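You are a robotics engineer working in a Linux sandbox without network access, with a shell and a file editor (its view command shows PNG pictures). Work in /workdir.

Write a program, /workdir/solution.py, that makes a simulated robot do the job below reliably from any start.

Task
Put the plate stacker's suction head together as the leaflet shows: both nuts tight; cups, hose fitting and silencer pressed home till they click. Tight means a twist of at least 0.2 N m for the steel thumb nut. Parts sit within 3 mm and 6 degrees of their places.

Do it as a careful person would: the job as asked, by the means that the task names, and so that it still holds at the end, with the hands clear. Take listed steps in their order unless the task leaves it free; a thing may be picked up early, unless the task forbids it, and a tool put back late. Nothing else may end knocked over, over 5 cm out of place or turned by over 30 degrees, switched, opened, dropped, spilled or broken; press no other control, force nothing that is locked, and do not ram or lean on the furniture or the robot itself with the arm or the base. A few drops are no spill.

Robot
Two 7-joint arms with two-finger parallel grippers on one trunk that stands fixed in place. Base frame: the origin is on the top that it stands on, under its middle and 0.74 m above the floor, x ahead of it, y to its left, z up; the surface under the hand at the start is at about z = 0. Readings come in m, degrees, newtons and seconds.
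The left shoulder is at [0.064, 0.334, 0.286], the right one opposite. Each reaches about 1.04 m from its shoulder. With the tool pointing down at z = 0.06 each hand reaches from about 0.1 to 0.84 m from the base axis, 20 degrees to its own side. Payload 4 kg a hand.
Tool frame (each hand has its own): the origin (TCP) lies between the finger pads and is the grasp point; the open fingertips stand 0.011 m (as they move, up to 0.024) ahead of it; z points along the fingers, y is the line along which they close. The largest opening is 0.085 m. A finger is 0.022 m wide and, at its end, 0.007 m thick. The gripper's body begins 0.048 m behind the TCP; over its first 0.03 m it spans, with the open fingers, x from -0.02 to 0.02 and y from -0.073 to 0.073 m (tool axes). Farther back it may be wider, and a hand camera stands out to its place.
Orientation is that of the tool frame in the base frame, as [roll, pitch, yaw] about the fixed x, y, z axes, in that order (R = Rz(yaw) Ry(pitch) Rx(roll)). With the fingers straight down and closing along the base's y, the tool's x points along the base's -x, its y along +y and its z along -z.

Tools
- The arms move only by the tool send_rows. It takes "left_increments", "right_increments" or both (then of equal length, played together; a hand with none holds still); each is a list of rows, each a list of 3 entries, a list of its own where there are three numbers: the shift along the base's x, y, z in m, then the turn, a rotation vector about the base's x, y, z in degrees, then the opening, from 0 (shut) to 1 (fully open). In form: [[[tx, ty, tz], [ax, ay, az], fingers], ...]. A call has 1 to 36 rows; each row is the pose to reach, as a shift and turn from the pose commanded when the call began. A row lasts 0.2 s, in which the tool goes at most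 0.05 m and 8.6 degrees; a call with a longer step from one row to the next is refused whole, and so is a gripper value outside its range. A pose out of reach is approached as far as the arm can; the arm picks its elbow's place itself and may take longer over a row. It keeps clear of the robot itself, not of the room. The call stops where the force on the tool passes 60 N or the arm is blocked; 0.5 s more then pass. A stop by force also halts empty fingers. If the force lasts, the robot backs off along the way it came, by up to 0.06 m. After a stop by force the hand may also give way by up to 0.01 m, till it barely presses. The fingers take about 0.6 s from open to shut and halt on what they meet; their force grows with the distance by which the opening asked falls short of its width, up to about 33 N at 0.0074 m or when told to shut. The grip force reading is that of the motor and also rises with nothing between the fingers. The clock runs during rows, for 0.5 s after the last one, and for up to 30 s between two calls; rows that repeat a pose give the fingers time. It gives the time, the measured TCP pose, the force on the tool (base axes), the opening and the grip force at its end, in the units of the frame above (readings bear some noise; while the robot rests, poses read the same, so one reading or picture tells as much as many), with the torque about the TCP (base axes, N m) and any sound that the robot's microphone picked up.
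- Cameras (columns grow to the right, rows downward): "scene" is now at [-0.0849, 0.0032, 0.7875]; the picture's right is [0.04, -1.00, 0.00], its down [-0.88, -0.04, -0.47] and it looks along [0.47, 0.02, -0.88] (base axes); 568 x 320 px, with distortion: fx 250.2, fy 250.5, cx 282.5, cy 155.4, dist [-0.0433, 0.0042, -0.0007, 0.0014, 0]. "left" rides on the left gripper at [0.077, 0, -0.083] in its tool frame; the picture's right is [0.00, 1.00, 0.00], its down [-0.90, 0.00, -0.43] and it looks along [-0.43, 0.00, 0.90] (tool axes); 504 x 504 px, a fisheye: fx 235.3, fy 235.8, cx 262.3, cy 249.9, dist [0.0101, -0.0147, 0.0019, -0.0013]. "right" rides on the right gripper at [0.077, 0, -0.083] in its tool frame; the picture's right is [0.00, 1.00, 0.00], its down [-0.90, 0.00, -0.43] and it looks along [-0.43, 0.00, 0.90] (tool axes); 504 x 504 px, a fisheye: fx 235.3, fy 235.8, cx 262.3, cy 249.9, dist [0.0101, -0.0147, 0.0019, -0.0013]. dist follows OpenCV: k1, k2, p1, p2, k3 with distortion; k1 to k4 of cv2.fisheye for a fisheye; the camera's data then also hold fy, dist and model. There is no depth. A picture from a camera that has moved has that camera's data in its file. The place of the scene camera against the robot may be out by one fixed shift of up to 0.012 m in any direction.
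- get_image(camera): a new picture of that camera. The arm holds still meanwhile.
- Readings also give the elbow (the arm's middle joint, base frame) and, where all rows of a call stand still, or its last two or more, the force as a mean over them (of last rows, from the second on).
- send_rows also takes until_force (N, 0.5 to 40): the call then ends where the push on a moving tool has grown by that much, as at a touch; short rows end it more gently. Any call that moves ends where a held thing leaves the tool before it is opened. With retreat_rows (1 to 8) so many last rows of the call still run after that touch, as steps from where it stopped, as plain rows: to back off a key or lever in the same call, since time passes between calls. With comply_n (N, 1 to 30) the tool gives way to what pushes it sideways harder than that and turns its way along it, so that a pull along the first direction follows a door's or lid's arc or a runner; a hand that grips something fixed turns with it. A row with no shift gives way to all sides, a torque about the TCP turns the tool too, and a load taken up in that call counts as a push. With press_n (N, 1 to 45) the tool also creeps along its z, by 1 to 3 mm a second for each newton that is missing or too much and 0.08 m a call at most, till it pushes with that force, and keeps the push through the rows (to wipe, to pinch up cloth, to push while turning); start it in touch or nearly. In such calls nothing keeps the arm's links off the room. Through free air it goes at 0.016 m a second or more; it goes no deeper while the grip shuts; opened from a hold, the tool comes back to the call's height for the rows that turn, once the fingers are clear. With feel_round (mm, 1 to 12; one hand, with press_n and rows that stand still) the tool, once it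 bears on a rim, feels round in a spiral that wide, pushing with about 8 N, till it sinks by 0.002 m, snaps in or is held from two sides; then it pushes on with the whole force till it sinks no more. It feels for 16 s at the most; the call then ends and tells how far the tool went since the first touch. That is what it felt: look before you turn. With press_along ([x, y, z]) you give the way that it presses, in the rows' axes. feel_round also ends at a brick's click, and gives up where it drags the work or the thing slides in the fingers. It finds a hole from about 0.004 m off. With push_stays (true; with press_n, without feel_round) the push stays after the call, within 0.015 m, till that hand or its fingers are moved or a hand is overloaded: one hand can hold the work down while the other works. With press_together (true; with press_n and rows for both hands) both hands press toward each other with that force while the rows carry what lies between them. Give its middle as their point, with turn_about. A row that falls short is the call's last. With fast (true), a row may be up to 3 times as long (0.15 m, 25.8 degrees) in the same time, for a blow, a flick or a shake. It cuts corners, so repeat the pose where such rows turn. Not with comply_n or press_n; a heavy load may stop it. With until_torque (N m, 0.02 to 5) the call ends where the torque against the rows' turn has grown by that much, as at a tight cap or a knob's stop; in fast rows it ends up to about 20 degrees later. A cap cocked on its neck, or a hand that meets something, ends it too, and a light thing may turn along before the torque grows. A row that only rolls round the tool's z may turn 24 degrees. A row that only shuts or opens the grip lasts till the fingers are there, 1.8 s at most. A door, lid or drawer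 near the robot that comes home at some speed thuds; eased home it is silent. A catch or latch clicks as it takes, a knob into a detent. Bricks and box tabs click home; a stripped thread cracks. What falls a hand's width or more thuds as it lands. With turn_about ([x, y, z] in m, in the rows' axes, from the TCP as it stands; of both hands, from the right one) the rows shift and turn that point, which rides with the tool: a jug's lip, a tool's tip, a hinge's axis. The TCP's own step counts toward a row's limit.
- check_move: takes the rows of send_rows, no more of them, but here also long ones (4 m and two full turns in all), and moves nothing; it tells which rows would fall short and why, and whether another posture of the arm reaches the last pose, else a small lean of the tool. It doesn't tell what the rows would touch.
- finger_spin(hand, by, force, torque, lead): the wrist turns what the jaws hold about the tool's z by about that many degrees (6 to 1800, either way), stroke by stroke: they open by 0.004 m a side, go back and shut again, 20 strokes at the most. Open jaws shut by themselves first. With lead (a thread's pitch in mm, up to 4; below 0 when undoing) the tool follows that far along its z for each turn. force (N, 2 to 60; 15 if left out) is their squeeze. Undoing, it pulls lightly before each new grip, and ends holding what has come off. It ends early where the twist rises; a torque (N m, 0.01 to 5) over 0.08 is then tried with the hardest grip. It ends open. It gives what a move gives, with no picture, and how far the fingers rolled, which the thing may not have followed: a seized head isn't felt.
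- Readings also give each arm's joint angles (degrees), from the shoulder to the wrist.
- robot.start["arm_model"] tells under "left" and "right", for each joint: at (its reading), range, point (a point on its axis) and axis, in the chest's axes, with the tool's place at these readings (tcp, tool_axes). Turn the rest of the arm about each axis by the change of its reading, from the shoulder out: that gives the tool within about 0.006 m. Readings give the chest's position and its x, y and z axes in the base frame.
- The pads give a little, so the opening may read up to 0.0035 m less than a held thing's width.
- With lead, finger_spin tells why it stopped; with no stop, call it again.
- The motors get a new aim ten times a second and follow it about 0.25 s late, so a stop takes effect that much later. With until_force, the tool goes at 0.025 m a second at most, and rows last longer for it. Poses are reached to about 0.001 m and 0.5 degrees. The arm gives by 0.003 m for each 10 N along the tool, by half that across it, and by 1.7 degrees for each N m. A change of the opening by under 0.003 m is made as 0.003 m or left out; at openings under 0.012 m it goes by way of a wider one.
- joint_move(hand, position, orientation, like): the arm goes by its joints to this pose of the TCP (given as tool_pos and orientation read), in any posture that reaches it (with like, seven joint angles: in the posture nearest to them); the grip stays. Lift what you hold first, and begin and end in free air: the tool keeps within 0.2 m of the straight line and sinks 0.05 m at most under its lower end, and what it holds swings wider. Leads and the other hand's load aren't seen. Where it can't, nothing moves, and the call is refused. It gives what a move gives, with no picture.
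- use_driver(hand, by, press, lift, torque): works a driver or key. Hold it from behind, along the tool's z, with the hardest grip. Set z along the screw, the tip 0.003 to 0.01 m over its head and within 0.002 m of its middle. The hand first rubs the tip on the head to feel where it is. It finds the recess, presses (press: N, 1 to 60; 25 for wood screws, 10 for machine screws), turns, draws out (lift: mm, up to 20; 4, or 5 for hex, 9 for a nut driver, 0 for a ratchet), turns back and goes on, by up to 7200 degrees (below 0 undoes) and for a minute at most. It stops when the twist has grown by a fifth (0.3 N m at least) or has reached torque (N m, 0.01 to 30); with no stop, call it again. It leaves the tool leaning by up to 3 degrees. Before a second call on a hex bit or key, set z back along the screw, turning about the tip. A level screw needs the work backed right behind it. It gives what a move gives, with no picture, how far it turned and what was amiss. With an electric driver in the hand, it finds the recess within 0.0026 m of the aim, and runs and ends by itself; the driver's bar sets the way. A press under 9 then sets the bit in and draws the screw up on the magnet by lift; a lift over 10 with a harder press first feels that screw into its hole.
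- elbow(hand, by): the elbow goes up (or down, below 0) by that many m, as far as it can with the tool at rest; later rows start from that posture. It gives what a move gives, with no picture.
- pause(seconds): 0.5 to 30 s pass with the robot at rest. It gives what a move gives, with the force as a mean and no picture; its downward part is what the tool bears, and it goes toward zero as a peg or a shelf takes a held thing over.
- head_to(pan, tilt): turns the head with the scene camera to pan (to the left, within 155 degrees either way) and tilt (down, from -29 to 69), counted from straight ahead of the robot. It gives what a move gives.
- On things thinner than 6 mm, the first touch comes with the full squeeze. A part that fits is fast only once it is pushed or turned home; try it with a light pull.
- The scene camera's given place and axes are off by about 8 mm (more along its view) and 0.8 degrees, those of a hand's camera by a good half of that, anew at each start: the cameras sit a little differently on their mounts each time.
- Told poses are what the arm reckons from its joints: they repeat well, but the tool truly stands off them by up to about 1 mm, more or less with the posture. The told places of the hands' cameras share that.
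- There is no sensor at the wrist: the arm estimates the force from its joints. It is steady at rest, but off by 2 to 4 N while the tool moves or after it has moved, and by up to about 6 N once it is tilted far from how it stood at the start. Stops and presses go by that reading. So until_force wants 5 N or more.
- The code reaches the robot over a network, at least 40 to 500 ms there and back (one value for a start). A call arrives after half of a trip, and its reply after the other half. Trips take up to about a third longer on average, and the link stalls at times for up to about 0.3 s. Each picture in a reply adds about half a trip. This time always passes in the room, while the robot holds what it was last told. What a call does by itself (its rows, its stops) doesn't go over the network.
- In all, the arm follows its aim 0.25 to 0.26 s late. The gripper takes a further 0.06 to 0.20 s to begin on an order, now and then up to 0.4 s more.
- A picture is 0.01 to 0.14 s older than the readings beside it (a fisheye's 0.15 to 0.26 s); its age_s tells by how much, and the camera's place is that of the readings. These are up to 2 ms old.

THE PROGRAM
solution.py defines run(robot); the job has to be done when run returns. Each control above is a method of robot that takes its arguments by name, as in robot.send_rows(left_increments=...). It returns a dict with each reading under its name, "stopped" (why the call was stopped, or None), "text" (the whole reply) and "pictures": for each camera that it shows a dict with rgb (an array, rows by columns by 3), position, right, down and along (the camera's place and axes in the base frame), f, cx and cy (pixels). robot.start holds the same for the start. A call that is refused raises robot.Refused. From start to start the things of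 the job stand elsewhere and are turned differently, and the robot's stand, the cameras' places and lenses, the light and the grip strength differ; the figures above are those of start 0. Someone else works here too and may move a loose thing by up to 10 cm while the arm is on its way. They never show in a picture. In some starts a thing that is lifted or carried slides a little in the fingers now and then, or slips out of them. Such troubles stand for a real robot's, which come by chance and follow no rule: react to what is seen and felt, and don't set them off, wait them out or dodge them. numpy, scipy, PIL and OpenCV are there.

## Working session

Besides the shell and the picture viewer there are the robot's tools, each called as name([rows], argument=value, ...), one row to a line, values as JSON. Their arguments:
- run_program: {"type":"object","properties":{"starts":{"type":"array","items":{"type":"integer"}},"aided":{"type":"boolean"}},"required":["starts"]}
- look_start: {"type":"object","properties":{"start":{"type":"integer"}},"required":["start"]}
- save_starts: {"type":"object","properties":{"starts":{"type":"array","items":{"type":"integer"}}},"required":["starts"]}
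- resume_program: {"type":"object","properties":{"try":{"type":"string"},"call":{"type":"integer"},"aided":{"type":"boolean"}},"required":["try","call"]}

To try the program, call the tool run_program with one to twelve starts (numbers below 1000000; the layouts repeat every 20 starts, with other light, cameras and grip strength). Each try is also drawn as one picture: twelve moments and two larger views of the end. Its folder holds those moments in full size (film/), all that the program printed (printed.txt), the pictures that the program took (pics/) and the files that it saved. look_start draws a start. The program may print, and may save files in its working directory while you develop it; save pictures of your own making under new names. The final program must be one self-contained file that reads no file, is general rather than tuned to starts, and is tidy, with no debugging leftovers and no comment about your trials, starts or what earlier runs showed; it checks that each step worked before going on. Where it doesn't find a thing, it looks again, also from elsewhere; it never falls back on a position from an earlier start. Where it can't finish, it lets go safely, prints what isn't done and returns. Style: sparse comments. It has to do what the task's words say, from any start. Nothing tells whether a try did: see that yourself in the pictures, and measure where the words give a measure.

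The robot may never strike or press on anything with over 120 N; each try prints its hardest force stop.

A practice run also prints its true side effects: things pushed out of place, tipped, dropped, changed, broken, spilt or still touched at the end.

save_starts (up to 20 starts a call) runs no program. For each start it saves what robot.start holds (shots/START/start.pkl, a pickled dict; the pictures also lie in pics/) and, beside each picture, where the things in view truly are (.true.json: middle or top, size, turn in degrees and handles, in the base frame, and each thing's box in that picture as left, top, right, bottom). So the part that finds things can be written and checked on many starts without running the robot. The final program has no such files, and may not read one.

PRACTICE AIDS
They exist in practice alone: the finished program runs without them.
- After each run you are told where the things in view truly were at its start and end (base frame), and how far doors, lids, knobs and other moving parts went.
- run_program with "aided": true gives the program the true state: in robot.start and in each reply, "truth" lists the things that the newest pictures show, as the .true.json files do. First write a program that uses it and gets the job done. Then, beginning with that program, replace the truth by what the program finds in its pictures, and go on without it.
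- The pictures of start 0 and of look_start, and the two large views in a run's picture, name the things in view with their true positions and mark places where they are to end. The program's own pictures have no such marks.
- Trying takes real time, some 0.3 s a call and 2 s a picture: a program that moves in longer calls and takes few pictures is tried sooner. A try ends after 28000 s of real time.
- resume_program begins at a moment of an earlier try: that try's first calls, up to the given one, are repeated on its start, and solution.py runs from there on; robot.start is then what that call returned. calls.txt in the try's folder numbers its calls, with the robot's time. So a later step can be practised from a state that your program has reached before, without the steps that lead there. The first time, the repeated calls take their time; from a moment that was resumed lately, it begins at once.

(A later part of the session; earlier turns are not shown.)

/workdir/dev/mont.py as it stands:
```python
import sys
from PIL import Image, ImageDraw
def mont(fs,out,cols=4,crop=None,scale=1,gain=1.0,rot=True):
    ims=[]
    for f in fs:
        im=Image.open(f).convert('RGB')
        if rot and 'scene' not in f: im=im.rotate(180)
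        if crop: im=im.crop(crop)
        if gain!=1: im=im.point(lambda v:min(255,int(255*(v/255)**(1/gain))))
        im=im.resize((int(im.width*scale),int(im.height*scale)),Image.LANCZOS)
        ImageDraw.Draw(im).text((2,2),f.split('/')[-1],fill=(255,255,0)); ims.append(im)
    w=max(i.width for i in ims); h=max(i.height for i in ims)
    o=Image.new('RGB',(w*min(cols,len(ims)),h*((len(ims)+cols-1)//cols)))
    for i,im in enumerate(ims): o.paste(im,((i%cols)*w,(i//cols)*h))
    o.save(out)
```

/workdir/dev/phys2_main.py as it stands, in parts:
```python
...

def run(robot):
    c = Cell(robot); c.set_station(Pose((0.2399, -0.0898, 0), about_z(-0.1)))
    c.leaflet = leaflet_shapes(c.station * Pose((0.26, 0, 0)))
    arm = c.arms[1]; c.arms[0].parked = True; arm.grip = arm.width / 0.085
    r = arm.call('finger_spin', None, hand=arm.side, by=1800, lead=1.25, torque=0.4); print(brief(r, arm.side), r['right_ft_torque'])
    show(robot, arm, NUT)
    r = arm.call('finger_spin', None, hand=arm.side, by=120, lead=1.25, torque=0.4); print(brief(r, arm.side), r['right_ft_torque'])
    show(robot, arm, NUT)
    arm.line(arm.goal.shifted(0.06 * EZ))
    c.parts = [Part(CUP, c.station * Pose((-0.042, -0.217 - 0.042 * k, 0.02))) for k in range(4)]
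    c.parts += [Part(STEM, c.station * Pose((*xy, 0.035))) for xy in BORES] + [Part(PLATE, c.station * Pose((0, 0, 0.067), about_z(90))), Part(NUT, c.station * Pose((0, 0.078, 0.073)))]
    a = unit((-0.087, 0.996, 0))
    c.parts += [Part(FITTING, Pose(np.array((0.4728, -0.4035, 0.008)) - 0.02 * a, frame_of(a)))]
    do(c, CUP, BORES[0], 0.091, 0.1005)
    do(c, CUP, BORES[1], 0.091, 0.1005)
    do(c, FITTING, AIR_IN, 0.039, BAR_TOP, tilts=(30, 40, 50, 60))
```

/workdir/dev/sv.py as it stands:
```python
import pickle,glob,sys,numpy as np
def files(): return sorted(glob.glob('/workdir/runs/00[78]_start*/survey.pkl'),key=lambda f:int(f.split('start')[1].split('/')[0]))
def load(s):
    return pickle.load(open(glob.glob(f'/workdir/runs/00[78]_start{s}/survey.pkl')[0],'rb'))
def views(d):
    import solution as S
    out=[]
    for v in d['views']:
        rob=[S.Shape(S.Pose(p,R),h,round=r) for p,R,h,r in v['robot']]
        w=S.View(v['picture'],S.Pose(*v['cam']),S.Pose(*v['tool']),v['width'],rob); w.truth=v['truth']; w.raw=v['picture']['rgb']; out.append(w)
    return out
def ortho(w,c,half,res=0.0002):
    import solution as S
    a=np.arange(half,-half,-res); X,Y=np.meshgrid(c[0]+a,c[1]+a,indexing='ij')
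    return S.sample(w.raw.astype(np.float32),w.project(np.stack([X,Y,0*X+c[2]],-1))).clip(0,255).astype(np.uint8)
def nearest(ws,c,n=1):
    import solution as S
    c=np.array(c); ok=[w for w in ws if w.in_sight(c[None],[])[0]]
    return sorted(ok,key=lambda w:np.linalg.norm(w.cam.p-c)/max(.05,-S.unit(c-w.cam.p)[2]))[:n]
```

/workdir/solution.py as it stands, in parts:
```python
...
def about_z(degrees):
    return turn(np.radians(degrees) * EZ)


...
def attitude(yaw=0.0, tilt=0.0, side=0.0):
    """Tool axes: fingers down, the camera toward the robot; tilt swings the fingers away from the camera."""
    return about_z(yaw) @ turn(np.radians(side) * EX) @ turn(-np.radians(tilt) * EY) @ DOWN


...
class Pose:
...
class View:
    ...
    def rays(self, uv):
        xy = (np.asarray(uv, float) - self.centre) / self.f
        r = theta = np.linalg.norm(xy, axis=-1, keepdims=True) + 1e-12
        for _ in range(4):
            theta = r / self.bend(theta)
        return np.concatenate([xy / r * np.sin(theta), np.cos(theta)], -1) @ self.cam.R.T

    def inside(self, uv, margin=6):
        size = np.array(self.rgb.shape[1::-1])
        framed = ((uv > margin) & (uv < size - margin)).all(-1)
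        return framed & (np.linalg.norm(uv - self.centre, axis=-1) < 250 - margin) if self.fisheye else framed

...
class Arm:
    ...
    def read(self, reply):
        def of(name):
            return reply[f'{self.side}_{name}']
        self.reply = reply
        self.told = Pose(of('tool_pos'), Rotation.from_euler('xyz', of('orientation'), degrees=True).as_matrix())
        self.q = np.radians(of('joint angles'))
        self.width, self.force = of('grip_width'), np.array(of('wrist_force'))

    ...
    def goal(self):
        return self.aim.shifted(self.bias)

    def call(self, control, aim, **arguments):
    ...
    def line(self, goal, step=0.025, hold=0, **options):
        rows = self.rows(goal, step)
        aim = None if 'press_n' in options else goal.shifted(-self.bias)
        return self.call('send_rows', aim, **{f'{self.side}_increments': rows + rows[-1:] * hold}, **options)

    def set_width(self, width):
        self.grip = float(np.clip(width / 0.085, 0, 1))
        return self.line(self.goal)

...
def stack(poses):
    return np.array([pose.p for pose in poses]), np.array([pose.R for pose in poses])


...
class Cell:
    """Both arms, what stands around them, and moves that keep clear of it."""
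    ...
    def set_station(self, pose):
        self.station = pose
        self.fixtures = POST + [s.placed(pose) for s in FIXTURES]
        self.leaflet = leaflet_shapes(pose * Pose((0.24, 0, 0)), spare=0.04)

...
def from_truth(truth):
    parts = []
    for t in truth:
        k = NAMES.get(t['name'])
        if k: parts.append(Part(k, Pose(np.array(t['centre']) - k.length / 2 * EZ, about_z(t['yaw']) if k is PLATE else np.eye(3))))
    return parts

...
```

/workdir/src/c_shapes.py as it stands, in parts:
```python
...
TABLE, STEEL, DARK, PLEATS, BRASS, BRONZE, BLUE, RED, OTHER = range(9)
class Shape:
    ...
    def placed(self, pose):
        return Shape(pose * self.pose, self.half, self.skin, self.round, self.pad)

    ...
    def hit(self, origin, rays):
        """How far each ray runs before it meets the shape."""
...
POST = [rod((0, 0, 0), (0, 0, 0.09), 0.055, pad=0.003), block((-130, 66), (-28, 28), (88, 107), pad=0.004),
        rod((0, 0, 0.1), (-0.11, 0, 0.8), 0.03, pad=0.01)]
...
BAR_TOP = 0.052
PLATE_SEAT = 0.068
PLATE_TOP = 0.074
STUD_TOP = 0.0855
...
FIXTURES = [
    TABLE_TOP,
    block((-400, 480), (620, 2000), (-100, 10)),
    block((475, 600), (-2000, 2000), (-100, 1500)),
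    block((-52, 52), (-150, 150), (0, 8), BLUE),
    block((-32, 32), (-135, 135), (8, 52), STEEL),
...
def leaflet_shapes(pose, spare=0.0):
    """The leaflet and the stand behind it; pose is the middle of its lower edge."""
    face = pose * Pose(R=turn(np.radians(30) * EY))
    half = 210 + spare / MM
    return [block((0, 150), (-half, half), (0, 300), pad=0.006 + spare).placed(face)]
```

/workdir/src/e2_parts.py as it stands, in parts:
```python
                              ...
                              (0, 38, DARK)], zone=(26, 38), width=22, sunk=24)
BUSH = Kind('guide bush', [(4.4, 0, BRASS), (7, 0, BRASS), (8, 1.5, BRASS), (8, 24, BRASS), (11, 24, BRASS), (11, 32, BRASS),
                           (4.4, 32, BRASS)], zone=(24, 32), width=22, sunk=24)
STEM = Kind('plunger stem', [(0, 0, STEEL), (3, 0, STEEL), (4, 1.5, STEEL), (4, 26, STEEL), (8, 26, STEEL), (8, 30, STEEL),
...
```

resume_program(try="009_start15", call=196, aided=true)

```text
start 15: the program crashed; ended at 452 s after 0 calls; force stops 0; side effects: none; picture: runs/010_start15/film.png
truly, at the start (base frame, m): guide bush middle [0.296, 0.362, 0.016], turned -100.0 degrees; plunger stem middle [0.244, 0.253, 0.039], turned -90.0 degrees; guide bush middle [0.436, 0.161, 0.016], turned 174.0 degrees; plunger stem middle [0.244, 0.211, 0.039], turned -90.0 degrees; guide bush middle [0.319, -0.019, 0.016], turned -127.0 degrees; plunger stem middle [0.244, 0.169, 0.039], turned -90.0 degrees; guide bush middle [0.357, -0.147, 0.016], turned -21.0 degrees; plunger stem middle [0.244, 0.127, 0.039], turned -90.0 degrees; dust filter middle [0.377, -0.236, 0.019], turned -179.0 degrees; keeper plate middle [0.34, 0.17, 0.015], turned -90.0 degrees; suction cup middle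 [0.198, -0.307, 0.031], turned -90.0 degrees; suction cup middle [0.198, -0.349, 0.031], turned -90.0 degrees; suction cup middle [0.198, -0.391, 0.031], turned -90.0 degrees; suction cup middle [0.198, -0.433, 0.031], turned -90.0 degrees; steel thumb nut middle [0.078, -0.249, 0.008], turned 123.0 degrees; steel thumb nut middle [0.388, -0.393, 0.008], turned 174.0 degrees
truly, at the end (base frame, m): guide bush middle [0.257, -0.054, 0.045], turned -52.0 degrees; plunger stem middle [0.257, -0.054, 0.068], turned -150.0 degrees; guide bush middle [0.258, -0.126, 0.045], turned 115.0 degrees; plunger stem middle [0.258, -0.126, 0.068], turned -165.0 degrees; guide bush middle [0.223, -0.054, 0.045], turned -128.0 degrees; plunger stem middle [0.223, -0.054, 0.068], turned -135.0 degrees; guide bush middle [0.223, -0.126, 0.045], turned 8.0 degrees; plunger stem middle [0.223, -0.126, 0.068], turned -135.0 degrees; dust filter middle [0.24, -0.09, 0.047], turned -179.0 degrees; keeper plate middle [0.24, -0.089, 0.07], turned -90.0 degrees; suction cup middle [0.198, -0.307, 0.031], turned -90.0 degrees; suction cup middle [0.198, -0.349, 0.031], turned -90.0 degrees; suction cup middle [0.198, -0.391, 0.031], turned -90.0 degrees; suction cup middle [0.198, -0.433, 0.031], turned -90.0 degrees; steel thumb nut middle [0.078, -0.249, 0.008], turned 123.0 degrees; steel thumb nut middle [0.24, -0.012, 0.085], turned -52.0 degrees
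Traceback (most recent call last):
  File "solution.py", line 1032, in run
    c = Cell(robot); c.set_station(Pose((0.2399, -0.0898, 0), about_z(-0.1)))
  File "solution.py", line 719, in __init__
    self.arms = [Arm(robot, 'left'), Arm(robot, 'right')]
                 ~~~^^^^^^^^^^^^^^^
  File "solution.py", line 633, in __init__
    self.mount = Pose(CAMERA_AT, (self.told.inv() * camera_pose(robot.start['pictures'][side])).R)
                                                                ~~~~~~~~~~~~~~~~~~~~~~~^^^^^^
KeyError: 'left'
```

```bash
cd /workdir; sed -i "s|^    c = Cell(robot); c.set_station|    robot.start['pictures'] = {s: robot.get_image(camera=s)['pictures'][s] for s in ('left', 'right')}\n    c = Cell(robot); c.set_station|" dev/phys2_main.py; cat src/*.py dev/phys2_main.py > solution.py; python -c "import solution"
```

```text
(no output)
```

resume_program(try="009_start15", call=196, aided=true)

```text
start 15: the program ran to its end; ended at 674 s after 74 calls; force stops 0; side effects: none; picture: runs/011_start15/film.png
truly, at the start (base frame, m): guide bush middle [0.296, 0.362, 0.016], turned -100.0 degrees; plunger stem middle [0.244, 0.253, 0.039], turned -90.0 degrees; guide bush middle [0.436, 0.161, 0.016], turned 174.0 degrees; plunger stem middle [0.244, 0.211, 0.039], turned -90.0 degrees; guide bush middle [0.319, -0.019, 0.016], turned -127.0 degrees; plunger stem middle [0.244, 0.169, 0.039], turned -90.0 degrees; guide bush middle [0.357, -0.147, 0.016], turned -21.0 degrees; plunger stem middle [0.244, 0.127, 0.039], turned -90.0 degrees; dust filter middle [0.377, -0.236, 0.019], turned -179.0 degrees; keeper plate middle [0.34, 0.17, 0.015], turned -90.0 degrees; suction cup middle [0.198, -0.307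, 0.031], turned -90.0 degrees; suction cup middle [0.198, -0.349, 0.031], turned -90.0 degrees; suction cup middle [0.198, -0.391, 0.031], turned -90.0 degrees; suction cup middle [0.198, -0.433, 0.031], turned -90.0 degrees; steel thumb nut middle [0.078, -0.249, 0.008], turned 123.0 degrees; steel thumb nut middle [0.388, -0.393, 0.008], turned 174.0 degrees
truly, at the end (base frame, m): guide bush middle [0.257, -0.054, 0.045], turned -54.0 degrees; plunger stem middle [0.257, -0.055, 0.068], turned -150.0 degrees; guide bush middle [0.258, -0.127, 0.045], turned 114.0 degrees; plunger stem middle [0.258, -0.127, 0.068], turned -165.0 degrees; plunger stem middle [0.223, -0.054, 0.068], turned -135.0 degrees; guide bush middle [0.223, -0.126, 0.045], turned 8.0 degrees; plunger stem middle [0.223, -0.126, 0.068], turned -135.0 degrees; keeper plate middle [0.24, -0.091, 0.07], turned -90.0 degrees; suction cup middle [0.257, -0.055, 0.102], turned -120.0 degrees; suction cup middle [0.258, -0.127, 0.102], turned -75.0 degrees; suction cup middle [0.198, -0.391, 0.031], turned -90.0 degrees; suction cup middle [0.198, -0.433, 0.031], turned -90.0 degrees; steel thumb nut middle [0.078, -0.249, 0.008], turned 123.0 degrees; steel thumb nut middle [0.24, -0.012, 0.081], turned -1.0 degrees; hose fitting middle [0.24, 0.029, 0.058], turned 52.0 degrees; silencer middle [0.243, -0.267, 0.009], turned -72.0 degrees
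-0.349, 0.031], 0), ([0.198, -0.391, 0.031], 0), ([0.198, -0.433, 0.031], 0)]
  press 20 0.1 t590 z [0.2572, -0.055, 0.1261] F [-3.0, 4.0, 20.1] w 0.0275 {'heard': 'snap'}
   truth [([0.257, -0.055, 0.102], 0), ([0.198, -0.349, 0.031], 0), ([0.198, -0.391, 0.031], 0), ([0.198, -0.433, 0.031], 0)]
  press 30 -1.0 t592 z [0.2591, -0.0584, 0.125] F [-1.4, 2.0, 29.5] w 0.0275 {}
   truth [([0.259, -0.058, 0.103], 4), ([0.198, -0.349, 0.031], 0), ([0.198, -0.391, 0.031], 0), ([0.198, -0.433, 0.031], 0)]
   truth [([0.257, -0.055, 0.102], 0), ([0.198, -0.349, 0.031], 0), ([0.198, -0.391, 0.031], 0), ([0.198, -0.433, 0.031], 0)]
== suction cup left tilt 0 low 0.011 cost 0.82 cpu 0.2
  grip t610 z [0.1977, -0.3487, 0.0553] F [-3.8, -0.3, 0.0] w 0.0275 {}
   truth [([0.257, -0.055, 0.102], 0), ([0.257, -0.126, 0.118], 0), ([0.198, -0.391, 0.031], 0), ([0.198, -0.433, 0.031], 0)]
  down 1.1 t619 z [0.2571, -0.1256, 0.1271] F [-2.0, 1.4, 5.1] w 0.0275 {}
  press 12 1.1 t621 z [0.2575, -0.1261, 0.1271] F [-2.2, 2.5, 11.1] w 0.0275 {}
   truth [([0.257, -0.055, 0.102], 0), ([0.258, -0.127, 0.103], 0), ([0.198, -0.391, 0.031], 0), ([0.198, -0.433, 0.031], 0)]
  press 20 -0.0 t624 z [0.2583, -0.128, 0.126] F [-2.4, 4.1, 19.6] w 0.0275 {'heard': 'snap'}
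   truth [([0.257, -0.055, 0.102], 0), ([0.258, -0.128, 0.102], 1), ([0.198, -0.391, 0.031], 0), ([0.198, -0.433, 0.031], 0)]
  press 30 -1.5 t626 z [0.2583, -0.1306, 0.1245] F [-4.0, 4.6, 30.3] w 0.0275 {}
   truth [([0.257, -0.055, 0.102], 0), ([0.259, -0.131, 0.103], 4), ([0.198, -0.391, 0.031], 0), ([0.198, -0.433, 0.031], 0)]
   truth [([0.257, -0.055, 0.102], 0), ([0.258, -0.127, 0.102], 0), ([0.198, -0.391, 0.031], 0), ([0.198, -0.433, 0.031], 0)]
== hose fitting left tilt 50 low 0.0166 cost 3.98 cpu 0.4
  grip t646 z [0.4713, -0.3824, 0.0264] F [-1.4, 0.0, -0.4] w 0.0157 {}
   truth [([0.24, 0.029, 0.075], 0)]
  down 2.7 t661 z [0.2565, 0.0386, 0.0824] F [-0.7, 1.2, 0.6] w 0.0157 {'stopped in row 7 (left hand)': "the force on the tool changed by as much as was asked; the commanded pose now lies on the row's line, as far a"}
  press 12 2.4 t663 z [0.2567, 0.0385, 0.0821] F [0.1, 1.8, 12.4] w 0.0157 {}
   truth [([0.24, 0.029, 0.059], 1)]
  press 20 1.7 t666 z [0.2569, 0.0381, 0.0814] F [0.5, 2.7, 19.7] w 0.0157 {}
   truth [([0.24, 0.029, 0.059], 1)]
  press 30 -4.0 t668 z [0.2564, 0.0385, 0.0757] F [0.0, 2.7, 28.3] w 0.0157 {'heard': 'snap'}
   truth [([0.24, 0.029, 0.058], 0)]
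   truth [([0.24, 0.029, 0.058], 0)]
```

```bash
cd /workdir; head -14 runs/011_start15/printed.txt | cut -c1-420; ls runs/011_start15/pics/*.png | xargs -n1 basename | tr '\n' ' '; python -c "
import sys,glob; sys.path.insert(0,'dev')
from mont import mont
a=sorted(glob.glob('runs/009_start15/pics/*.png')); b=sorted(glob.glob('runs/011_start15/pics/*.png'))
a=a[-23:]; print(a[0])
fs=[a[i] for i in (0,2,4,10,18,19,20)]+[b[i] for i in (-17,-16,-15,-11,-10,-6,-5,-2,-1)]
mont(fs,'/tmp/m.png',cols=4,crop=(100,60,400,360),scale=1.25)"
```

```text
t515 z [0.2396, -0.0122, 0.0971] F [0.7, 0.8, 0.4] w 0.036 {'fingers rolled': '880.0', 'strokes': '6'} [-0.13, 0.01, 0.03]
   truth [([0.078, -0.249, 0.008], 0), ([0.24, -0.012, 0.082], 0)]
t542 z [0.2395, -0.0121, 0.0973] F [0.7, -0.5, -0.1] w 0.036 {'fingers rolled': '120.0', 'strokes': '4'} [0.02, -0.06, 0.17]
   truth [([0.078, -0.249, 0.008], 0), ([0.24, -0.012, 0.081], 0)]
== suction cup left tilt 0 low 0.011 cost 1.21 cpu 0.2
  grip t575 z [0.1976, -0.3069, 0.0553] F [-2.2, 1.0, 0.4] w 0.0275 {}
   truth [([0.257, -0.054, 0.118], 1), ([0.198, -0.349, 0.031], 0), ([0.198, -0.391, 0.031], 0), ([0.198, -0.433, 0.031], 0)]
  down 1.3 t585 z [0.2572, -0.0546, 0.1273] F [-3.2, 1.7, 6.5] w 0.0275 {}
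  press 12 1.2 t587 z [0.2573, -0.0548, 0.1272] F [-2.9, 1.6, 11.8] w 0.0275 {}
   truth [([0.257, -0.055, 0.103], 0), ([0.198, -0.349, 0.031], 0), ([0.198, -0.391, 0.031], 0), ([0.198, -0.433, 0.031], 0)]
  press 20 0.1 t590 z [0.2572, -0.055, 0.1261] F [-3.0, 4.0, 20.1] w 0.0275 {'heard': 'snap'}
   truth [([0.257, -0.055, 0.102], 0), ([0.198, -0.349, 0.031], 0), ([0.198, -0.391, 0.031], 0), ([0.198, -0.433, 0.031], 0)]
  press 30 -1.0 t592 z [0.2591, -0.0584, 0.125] F [-1.4, 2.0, 29.5] w 0.0275 {}
   truth [([0.259, -0.058, 0.103], 4), ([0.198, -0.349, 0.031], 0), ([0.198, -0.391, 0.031], 0), ([0.198, -0.433, 0.031], 0)]
237_left.png 238_right.png 241_right.png 243_right.png 262_left.png 265_left.png 267_left.png 269_left.png 272_left.png 283_left.png 286_left.png 288_left.png 290_left.png 293_left.png 305_left.png 308_left.png 310_left.png 312_left.png 316_left.png runs/009_start15/pics/049_right.png
```

View /tmp/m.png

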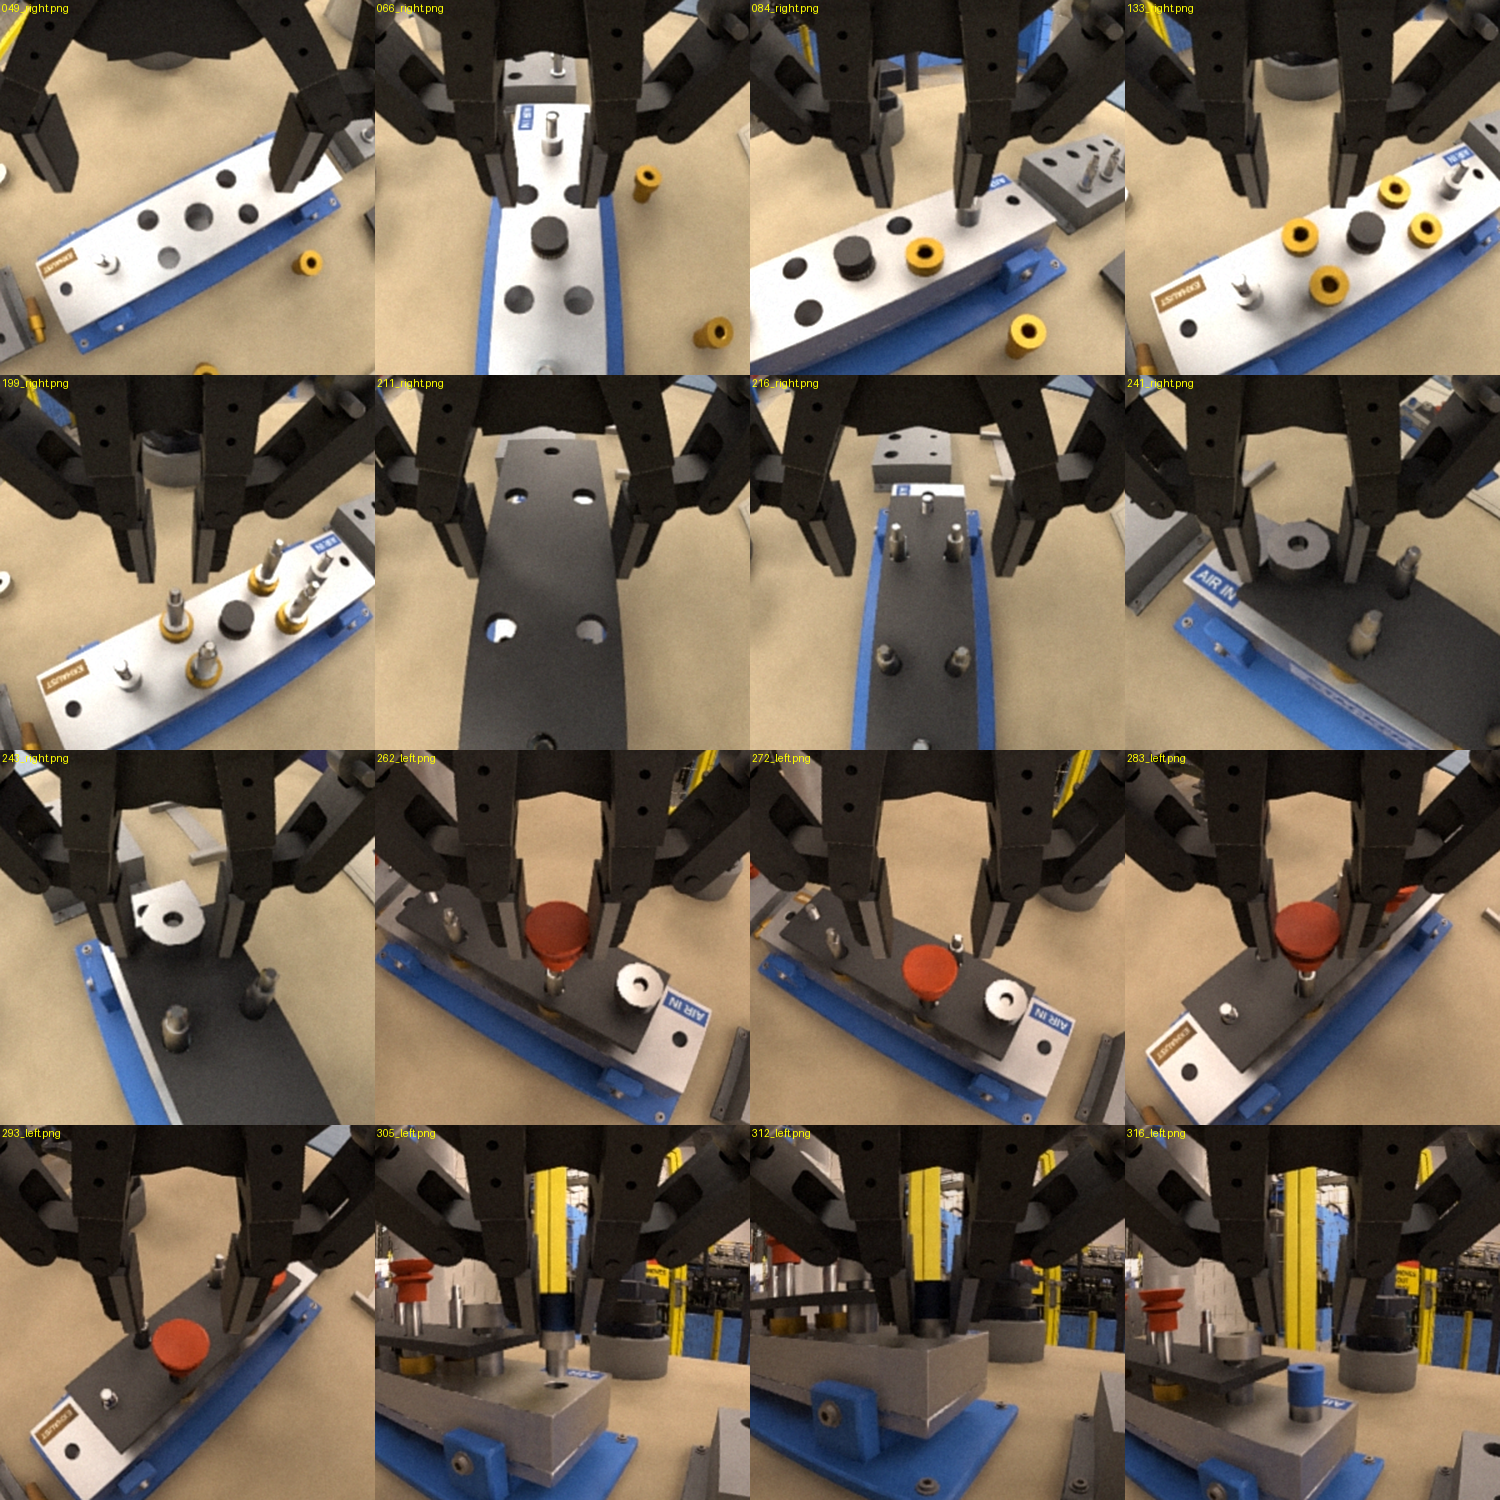

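```bash
cd /workdir; python - <<'E'
s=open('dev/phys2_main.py').read()
s=s[:s.index('def run(robot)')]
s+='''
def yaw(robot, arm):
    print('   nut', [(t['centre'], t['yaw']) for t in robot.get_image(camera=arm.side)['truth'] if 'nut' in t['name'] and t['centre'][2] > 0.05])
def tail(r):
    return r['right_tool_pos'], r['right_orientation'], r['right_ft_torque'], r['right_wrist_force'], r['right_grip_width'], r['stopped'], r['text'].split('head pan')[1].split(']', 1)[1]
def run(robot):
    robot.start['pictures'] = {s: robot.get_image(camera=s)['pictures'][s] for s in ('left', 'right')}
    c = Cell(robot); c.set_station(Pose((0.2399, -0.0898, 0), about_z(-0.1)))
    arm = c.arms[1]; arm.grip = arm.width / 0.085
    for by in (480, 720):
        arm.line(Pose((0.2399, -0.012, 0.105), attitude(about := float(np.degrees(np.arctan2(-arm.told.R[0, 1], arm.told.R[1, 1]))))), 0.003)
        r = arm.call('finger_spin', None, hand=arm.side, by=by, lead=1.25, torque=0.35); print(r['t'], tail(r)); yaw(robot, arm)
    arm.line(Pose((0.2399, -0.012, 0.102), attitude(float(np.degrees(np.arctan2(-arm.told.R[0, 1], arm.told.R[1, 1]))))), 0.003, hold=2)
    print(tail(arm.reply))
    print(tail(arm.set_width(0))); yaw(robot, arm)
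    for k in range(10):
        r = arm.line(Pose(arm.goal.p, about_z(-2) @ arm.goal.R), hold=2); print(tail(r)[1:5]); yaw(robot, arm)
    print(tail(arm.set_width(0.036))); yaw(robot, arm)
'''
open('dev/phys3_main.py','w').write(s)
E
cat src/*.py dev/phys3_main.py > solution.py; python -c "import solution"
```

```text
(no output)
```

resume_program(try="009_start15", call=196, aided=true)

```text
start 15: the program ran to its end; ended at 576 s after 33 calls; force stops 0; side effects: none; picture: runs/012_start15/film.png
truly, at the start (base frame, m): guide bush middle [0.296, 0.362, 0.016], turned -100.0 degrees; plunger stem middle [0.244, 0.253, 0.039], turned -90.0 degrees; guide bush middle [0.436, 0.161, 0.016], turned 174.0 degrees; plunger stem middle [0.244, 0.211, 0.039], turned -90.0 degrees; guide bush middle [0.319, -0.019, 0.016], turned -127.0 degrees; plunger stem middle [0.244, 0.169, 0.039], turned -90.0 degrees; guide bush middle [0.357, -0.147, 0.016], turned -21.0 degrees; plunger stem middle [0.244, 0.127, 0.039], turned -90.0 degrees; dust filter middle [0.377, -0.236, 0.019], turned -179.0 degrees; keeper plate middle [0.34, 0.17, 0.015], turned -90.0 degrees; suction cup middle [0.198, -0.307, 0.031], turned -90.0 degrees; suction cup middle [0.198, -0.349, 0.031], turned -90.0 degrees; suction cup middle [0.198, -0.391, 0.031], turned -90.0 degrees; suction cup middle [0.198, -0.433, 0.031], turned -90.0 degrees; steel thumb nut middle [0.078, -0.249, 0.008], turned 123.0 degrees; steel thumb nut middle [0.388, -0.393, 0.008], turned 174.0 degrees
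truly, at the end (base frame, m): plunger stem middle [0.257, -0.054, 0.068], turned -150.0 degrees; plunger stem middle [0.258, -0.126, 0.068], turned -165.0 degrees; plunger stem middle [0.223, -0.054, 0.068], turned -135.0 degrees; guide bush middle [0.223, -0.126, 0.045], turned 8.0 degrees; plunger stem middle [0.223, -0.126, 0.068], turned -135.0 degrees; keeper plate middle [0.24, -0.089, 0.07], turned -90.0 degrees; suction cup middle [0.198, -0.307, 0.031], turned -90.0 degrees; suction cup middle [0.198, -0.349, 0.031], turned -90.0 degrees; suction cup middle [0.198, -0.391, 0.031], turned -90.0 degrees; steel thumb nut middle [0.078, -0.249, 0.008], turned 123.0 degrees; steel thumb nut middle [0.24, -0.012, 0.081], turned 167.0 degrees; hose fitting middle [0.473, -0.406, 0.008], turned 5.0 degrees; silencer middle [0.243, -0.267, 0.009], turned -72.0 degrees; head leaflet middle [0.558, -0.125, 0.133], turned -91.0 degrees; small positive plate middle [0.255, 0.877, 0.058], turned 90.0 degrees; small positive plate middle [0.255, 0.914, 0.058], turned -90.0 degrees
489.3 ([0.2395, -0.0123, 0.1014], [179.5, 0.0, -105.6], [-0.06, 0.07, 0.08], [-0.3, 0.0, 0.1], 0.0368, None, '\nfingers rolled: 480.0\nstrokes: 4')
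   nut [([0.24, -0.012, 0.083], -172.0)]
549.5 ([0.2395, -0.0125, 0.1013], [179.9, -0.8, -105.8], [0.18, -0.17, -0.03], [-0.3, -0.3, 0.3], 0.036, None, '\nfingers rolled: 720.0\nstrokes: 5')
   nut [([0.24, -0.012, 0.081], -173.0)]
([0.2404, -0.0126, 0.1022], [-179.7, 0.1, -105.8], [-0.14, -0.23, 0.09], [-0.6, -0.1, -0.1], 0.036, None, '')
([0.2394, -0.0123, 0.1023], [-179.8, 0.1, -105.7], [-0.08, -0.2, -0.04], [-2.5, 0.0, 0.4], 0.024, None, '')
   nut [([0.24, -0.012, 0.081], -173.0)]
([-179.9, 0.1, -107.6], [0.25, 0.03, -0.04], [-2.1, -0.7, 0.4], 0.024)
   nut [([0.24, -0.012, 0.081], -175.0)]
([-179.9, 0.1, -109.6], [0.15, -0.33, 0.16], [-2.8, -0.1, 0.8], 0.024)
   nut [([0.24, -0.012, 0.081], -176.0)]
([-179.9, 0.1, -111.8], [0.09, -0.31, -0.06], [-3.7, 0.3, 0.4], 0.024)
   nut [([0.24, -0.012, 0.081], -179.0)]
([-179.9, 0.1, -113.8], [0.06, -0.34, 0.12], [-2.8, -0.4, 0.1], 0.024)
   nut [([0.24, -0.012, 0.081], 179.0)]
([-179.9, 0.1, -115.6], [0.06, -0.24, 0.07], [-3.0, -0.4, 0.1], 0.024)
   nut [([0.24, -0.012, 0.081], 178.0)]
([-179.9, 0.1, -117.7], [0.18, -0.19, 0.05], [-3.8, 0.1, 0.3], 0.024)
   nut [([0.24, -0.012, 0.081], 175.0)]
([-179.9, 0.1, -119.7], [0.18, -0.23, 0.02], [-4.2, 0.6, 0.6], 0.024)
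   nut [([0.24, -0.012, 0.081], 173.0)]
([180.0, 0.0, -121.4], [0.05, -0.06, 0.01], [-3.6, 0.3, 0.9], 0.024)
   nut [([0.24, -0.012, 0.081], 172.0)]
([180.0, 0.0, -123.5], [-0.14, -0.19, -0.01], [-3.6, 0.4, 0.5], 0.024)
   nut [([0.24, -0.012, 0.081], 170.0)]
([-180.0, 0.0, -125.5], [0.09, -0.08, -0.08], [-3.5, 0.5, 1.0], 0.024)
   nut [([0.24, -0.012, 0.081], 168.0)]
([0.24, -0.0122, 0.1023], [-180.0, 0.0, -125.8], [0.09, -0.09, -0.04], [-0.6, 0.1, 0.8], 0.036, None, '')
   nut [([0.24, -0.012, 0.081], 167.0)]
```

```bash
cd /workdir; tail -2 runs/012_start15/calls.txt; python - <<'E'
s=open('dev/phys3_main.py').read()
s=s.replace("for by in (480, 720):","for by in (720, 360):").replace("(0.2399, -0.012, 0.105)","(0.2399, -0.012, 0.103)").replace("torque=0.35","torque=0.6")
s=s.replace("for k in range(10):","for k in range(8):")
open('dev/phys3_main.py','w').write(s)
E
cat src/*.py dev/phys3_main.py > solution.py; python -c "import solution"
```

```text
228 575.1 s send_rows
229 575.5 s get_image
```

resume_program(try="012_start15", call=228, aided=true)

```text
start 15: the program ran to its end; ended at 726 s after 29 calls; force stops 0; side effects: none; picture: runs/013_start15/film.png
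truly, at the start (base frame, m): guide bush middle [0.296, 0.362, 0.016], turned -100.0 degrees; plunger stem middle [0.244, 0.253, 0.039], turned -90.0 degrees; guide bush middle [0.436, 0.161, 0.016], turned 174.0 degrees; plunger stem middle [0.244, 0.211, 0.039], turned -90.0 degrees; guide bush middle [0.319, -0.019, 0.016], turned -127.0 degrees; plunger stem middle [0.244, 0.169, 0.039], turned -90.0 degrees; guide bush middle [0.357, -0.147, 0.016], turned -21.0 degrees; plunger stem middle [0.244, 0.127, 0.039], turned -90.0 degrees; dust filter middle [0.377, -0.236, 0.019], turned -179.0 degrees; keeper plate middle [0.34, 0.17, 0.015], turned -90.0 degrees; suction cup middle [0.198, -0.307, 0.031], turned -90.0 degrees; suction cup middle [0.198, -0.349, 0.031], turned -90.0 degrees; suction cup middle [0.198, -0.391, 0.031], turned -90.0 degrees; suction cup middle [0.198, -0.433, 0.031], turned -90.0 degrees; steel thumb nut middle [0.078, -0.249, 0.008], turned 123.0 degrees; steel thumb nut middle [0.388, -0.393, 0.008], turned 174.0 degrees
truly, at the end (base frame, m): plunger stem middle [0.257, -0.054, 0.068], turned -150.0 degrees; plunger stem middle [0.257, -0.126, 0.068], turned -165.0 degrees; plunger stem middle [0.223, -0.054, 0.068], turned -135.0 degrees; plunger stem middle [0.223, -0.126, 0.068], turned -135.0 degrees; keeper plate middle [0.239, -0.089, 0.07], turned -90.0 degrees; suction cup middle [0.198, -0.307, 0.031], turned -90.0 degrees; suction cup middle [0.198, -0.349, 0.031], turned -90.0 degrees; suction cup middle [0.198, -0.391, 0.031], turned -90.0 degrees; steel thumb nut middle [0.078, -0.249, 0.008], turned 123.0 degrees; steel thumb nut middle [0.24, -0.012, 0.08], turned -81.0 degrees; hose fitting middle [0.473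, -0.406, 0.008], turned 5.0 degrees; silencer middle [0.243, -0.267, 0.009], turned -72.0 degrees; head leaflet middle [0.558, -0.125, 0.133], turned -91.0 degrees; small positive plate middle [0.255, 0.877, 0.058], turned 90.0 degrees; small positive plate middle [0.255, 0.914, 0.058], turned -90.0 degrees; red bus bar middle [0.16, 0.93, 0.008], turned -90.0 degrees
650.5 ([0.2396, -0.0117, 0.1003], [-179.8, -0.2, -45.5], [0.25, -0.02, -0.02], [0.0, -1.3, 0.1], 0.0365, None, '\nfingers rolled: 460.0\nstrokes: 8')
   nut [([0.24, -0.012, 0.08], -79.0)]
701.9 ([0.2392, -0.0109, 0.1017], [-180.0, -0.2, -71.6], [0.1, -0.23, 0.12], [-0.2, 0.0, 0.3], 0.0384, 'the twist at the wrist rose to the torque asked for', '\nfingers rolled: 180.0\nstrokes: 7\nstopped: the twist at the wrist rose to the torque asked for')
   nut [([0.24, -0.012, 0.08], -81.0)]
([0.2401, -0.012, 0.1019], [-179.9, -0.1, -71.6], [-0.15, -0.27, -0.02], [-0.9, 0.9, 0.5], 0.0355, None, '')
([0.2397, -0.0121, 0.1019], [-180.0, -0.2, -71.5], [-0.06, -0.12, -0.09], [-1.6, 0.4, 0.2], 0.0256, None, '')
   nut [([0.24, -0.012, 0.08], -81.0)]
([180.0, -0.2, -72.9], [-0.12, 0.1, 0.01], [-0.8, 0.3, 0.5], 0.0256)
   nut [([0.24, -0.012, 0.08], -81.0)]
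([179.9, -0.1, -74.9], [-0.06, 0.11, 0.35], [-0.9, 0.0, 1.5], 0.0256)
   nut [([0.24, -0.012, 0.08], -81.0)]
([179.9, -0.1, -77.0], [-0.07, -0.18, 0.39], [-0.6, 0.1, 1.3], 0.0259)
   nut [([0.24, -0.012, 0.08], -81.0)]
([179.9, -0.1, -79.0], [-0.14, 0.16, 0.2], [-0.2, 0.7, 0.2], 0.0259)
   nut [([0.24, -0.012, 0.08], -81.0)]
([179.9, -0.1, -81.0], [-0.13, 0.07, 0.24], [-0.2, 0.5, 0.4], 0.0259)
   nut [([0.24, -0.012, 0.08], -81.0)]
([179.8, 0.0, -83.0], [-0.02, -0.17, 0.33], [-0.1, 1.0, -0.1], 0.0259)
   nut [([0.24, -0.012, 0.08], -81.0)]
([179.8, 0.0, -85.0], [-0.12, 0.14, 0.14], [0.0, 1.2, 0.5], 0.0259)
   nut [([0.24, -0.012, 0.08], -81.0)]
([-179.9, -0.1, -87.2], [-0.25, 0.15, 0.34], [-0.6, 0.5, 0.0], 0.0259)
   nut [([0.24, -0.012, 0.08], -81.0)]
([0.2396, -0.0121, 0.1017], [-179.8, -0.2, -87.3], [-0.15, -0.16, 0.06], [-0.5, 1.4, 0.0], 0.0355, None, '')
   nut [([0.24, -0.012, 0.08], -81.0)]
```

```bash
cd /workdir
python - <<'E'
import re
s=open('src/e2_parts.py').read()
s=s.replace("(8, 24, BRASS), (11, 24, BRASS), (11, 32, BRASS),\n                           (4.4, 32, BRASS)], zone=(24, 32), width=22, sunk=24)","(8, 23, BRASS), (11, 23, BRASS), (11, 32, BRASS),\n                           (4.4, 32, BRASS)], zone=(23, 32), width=22, sunk=23)")
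open('src/e2_parts.py','w').write(s)
s=open('src/c_shapes.py').read()
s=s.replace("PLATE_SEAT = 0.068","PLATE_SEAT = 0.067").replace("PLATE_TOP = 0.074","PLATE_TOP = 0.073")
open('src/c_shapes.py','w').write(s)
E
cat src/*.py dev/phys3_main.py > solution.py
cat > dev/colours.py <<'E'
import sys; sys.path.insert(0,'/workdir/dev'); sys.path.insert(0,'/workdir')
from sv import *
from solution import *
import collections,time
acc=collections.defaultdict(list); tabs=[]
for f in files():
    d=pickle.load(open(f,'rb')); ws=views(d); st=Pose(*d['station'])
    tr={}
    for w in ws:
        for t in w.truth: tr[tuple(t['centre'])]=t
    parts=from_truth([t for t in tr.values() if t['tilt']<3 and t['name']!='hose fitting'])
    shapes=[(s,'fix%d'%s.skin) for s in POST+[s.placed(st) for s in FIXTURES]+leaflet_shapes(st*Pose((.24,0,0)),.04)]+[(s,p.kind.name+str(s.skin)) for p in parts for s in p.shapes()]
    for w in ws[::2]:
        uv=np.stack(np.meshgrid(np.arange(0,504,2),np.arange(0,504,2)),-1); r=w.rays(uv)
        all_=shapes+[(s,'robot') for s in w.robot]
        dep=np.array([s.hit(w.cam.p,r) for s,_ in all_]); k=dep.argmin(0); ok=w.inside(uv)&(dep.min(0)<.4)
        names=np.array([n for _,n in all_])[k]; rgb=w.rgb[::2,::2]+4
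        tab=np.median(rgb[ok&(names=='fix0')],0); tabs.append(tab)
        l=np.log(rgb/tab); F=np.stack([l.mean(-1),l[...,0]-l[...,1],l[...,2]-l[...,1]],-1)
        for n in np.unique(names):
            m=cv2.erode(((names==n)&ok).astype(np.uint8),np.ones((3,3) if n[:3]=='fix' else (2,2),np.uint8))>0
            x=F[m]; acc[n].append(x[::max(1,len(x)//400)])
acc={k:np.vstack(v) for k,v in acc.items()}; pickle.dump(acc,open('/tmp/acc.pkl','wb'))
print(np.percentile(tabs,[0,10,50,90,100],axis=0).round())
for k,x in sorted(acc.items()):
    if len(x): print(k.ljust(16),len(x),*[np.percentile(x[:,j],[2,16,50,84,98]).round(2) for j in range(3)])
E
python dev/colours.py
python - <<'E'
import pickle,numpy as np,cv2
acc=pickle.load(open('/tmp/acc.pkl','rb')); ks=[k for k in sorted(acc) if len(acc[k])>100 and k not in('robot','fix8')]
rows=[]
for k in ks:
    x=acc[k]; ims=[]
    for i,j,r in((2,0,[[-2.5,2],[-2.5,1]]),(2,1,[[-2.5,2],[-1.2,1.6]])):
        h=np.histogram2d(x[:,j],x[:,i],bins=(90,130),range=r[::-1])[0][::-1]; im=cv2.applyColorMap((np.log1p(h)/np.log1p(h.max())*255).astype(np.uint8),cv2.COLORMAP_INFERNO)
        im=cv2.resize(im,None,fx=1.5,fy=1.5); x0=int(2.5/4.5*195); y0=int(r[1][1]/(r[1][1]-r[1][0])*135); im[:,x0]=90; im[y0]=90; ims.append(im)
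    im=np.hstack(ims); cv2.putText(im,k,(2,12),0,.45,(255,255,255)); im[:,-1]=255; im[-1]=255; rows.append(im)
while len(rows)%3: rows.append(0*rows[0])
cv2.imwrite('/tmp/m.png',np.vstack([np.hstack(rows[i:i+3]) for i in range(0,len(rows),3)]))
E
```

```text
[[131. 118.  91.]
 [146. 129. 100.]
 [167. 146. 117.]
 [188. 160. 132.]
 [212. 183. 148.]]
dust filter2     2801 [-1.56 -1.1  -0.86 -0.53 -0.33] [-0.11 -0.09 -0.07 -0.03  0.02] [0.04 0.12 0.2  0.23 0.26]
dust filter3     1276 [-0.9  -0.52 -0.15  0.    0.1 ] [-0.06 -0.05 -0.03 -0.01  0.03] [-0.02  0.05  0.09  0.11  0.13]
fix0             35656 [-0.31 -0.1   0.    0.08  0.16] [-0.02 -0.01  0.    0.01  0.02] [-0.03 -0.01  0.    0.02  0.04]
fix1             36882 [-1.16 -0.62 -0.1   0.25  0.56] [-0.24 -0.1  -0.09 -0.07 -0.03] [0.13 0.19 0.21 0.23 0.55]
fix6             35750 [-1.16 -0.79 -0.5  -0.32 -0.15] [-0.75 -0.67 -0.6  -0.46 -0.23] [0.47 0.68 0.73 0.77 0.83]
fix8             32375 [-1.37 -0.88 -0.38  0.1   0.3 ] [-0.41 -0.23 -0.06  0.01  0.2 ] [-0.39  0.02  0.14  0.41  0.7 ]
guide bush4      13553 [-2.35 -1.17 -0.57 -0.07  0.17] [0.03 0.12 0.17 0.26 0.57] [-1.51 -1.15 -0.79 -0.56 -0.16]
keeper plate2    35975 [-1.76 -0.95 -0.71 -0.34 -0.17] [-0.11 -0.09 -0.08 -0.06  0.02] [0.04 0.19 0.21 0.23 0.26]
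plunger stem1    7156 [-0.79 -0.58 -0.44 -0.18  0.18] [-0.11 -0.09 -0.07 -0.04 -0.01] [0.06 0.13 0.19 0.22 0.29]
robot            35852 [-2.43 -1.84 -1.48 -0.45  0.15] [-0.12 -0.06 -0.02  0.02  0.08] [-0.07  0.02  0.11  0.18  0.34]
suction cup7     14386 [-1.75 -1.11 -0.54 -0.33 -0.14] [0.26 0.65 0.77 0.85 1.02] [-0.76 -0.58 -0.39 -0.19  0.09]
thumb nut1       6163 [-1.33 -0.53 -0.24  0.28  0.54] [-0.13 -0.08 -0.06  0.    0.03] [-0.02  0.02  0.16  0.2   0.24]
```

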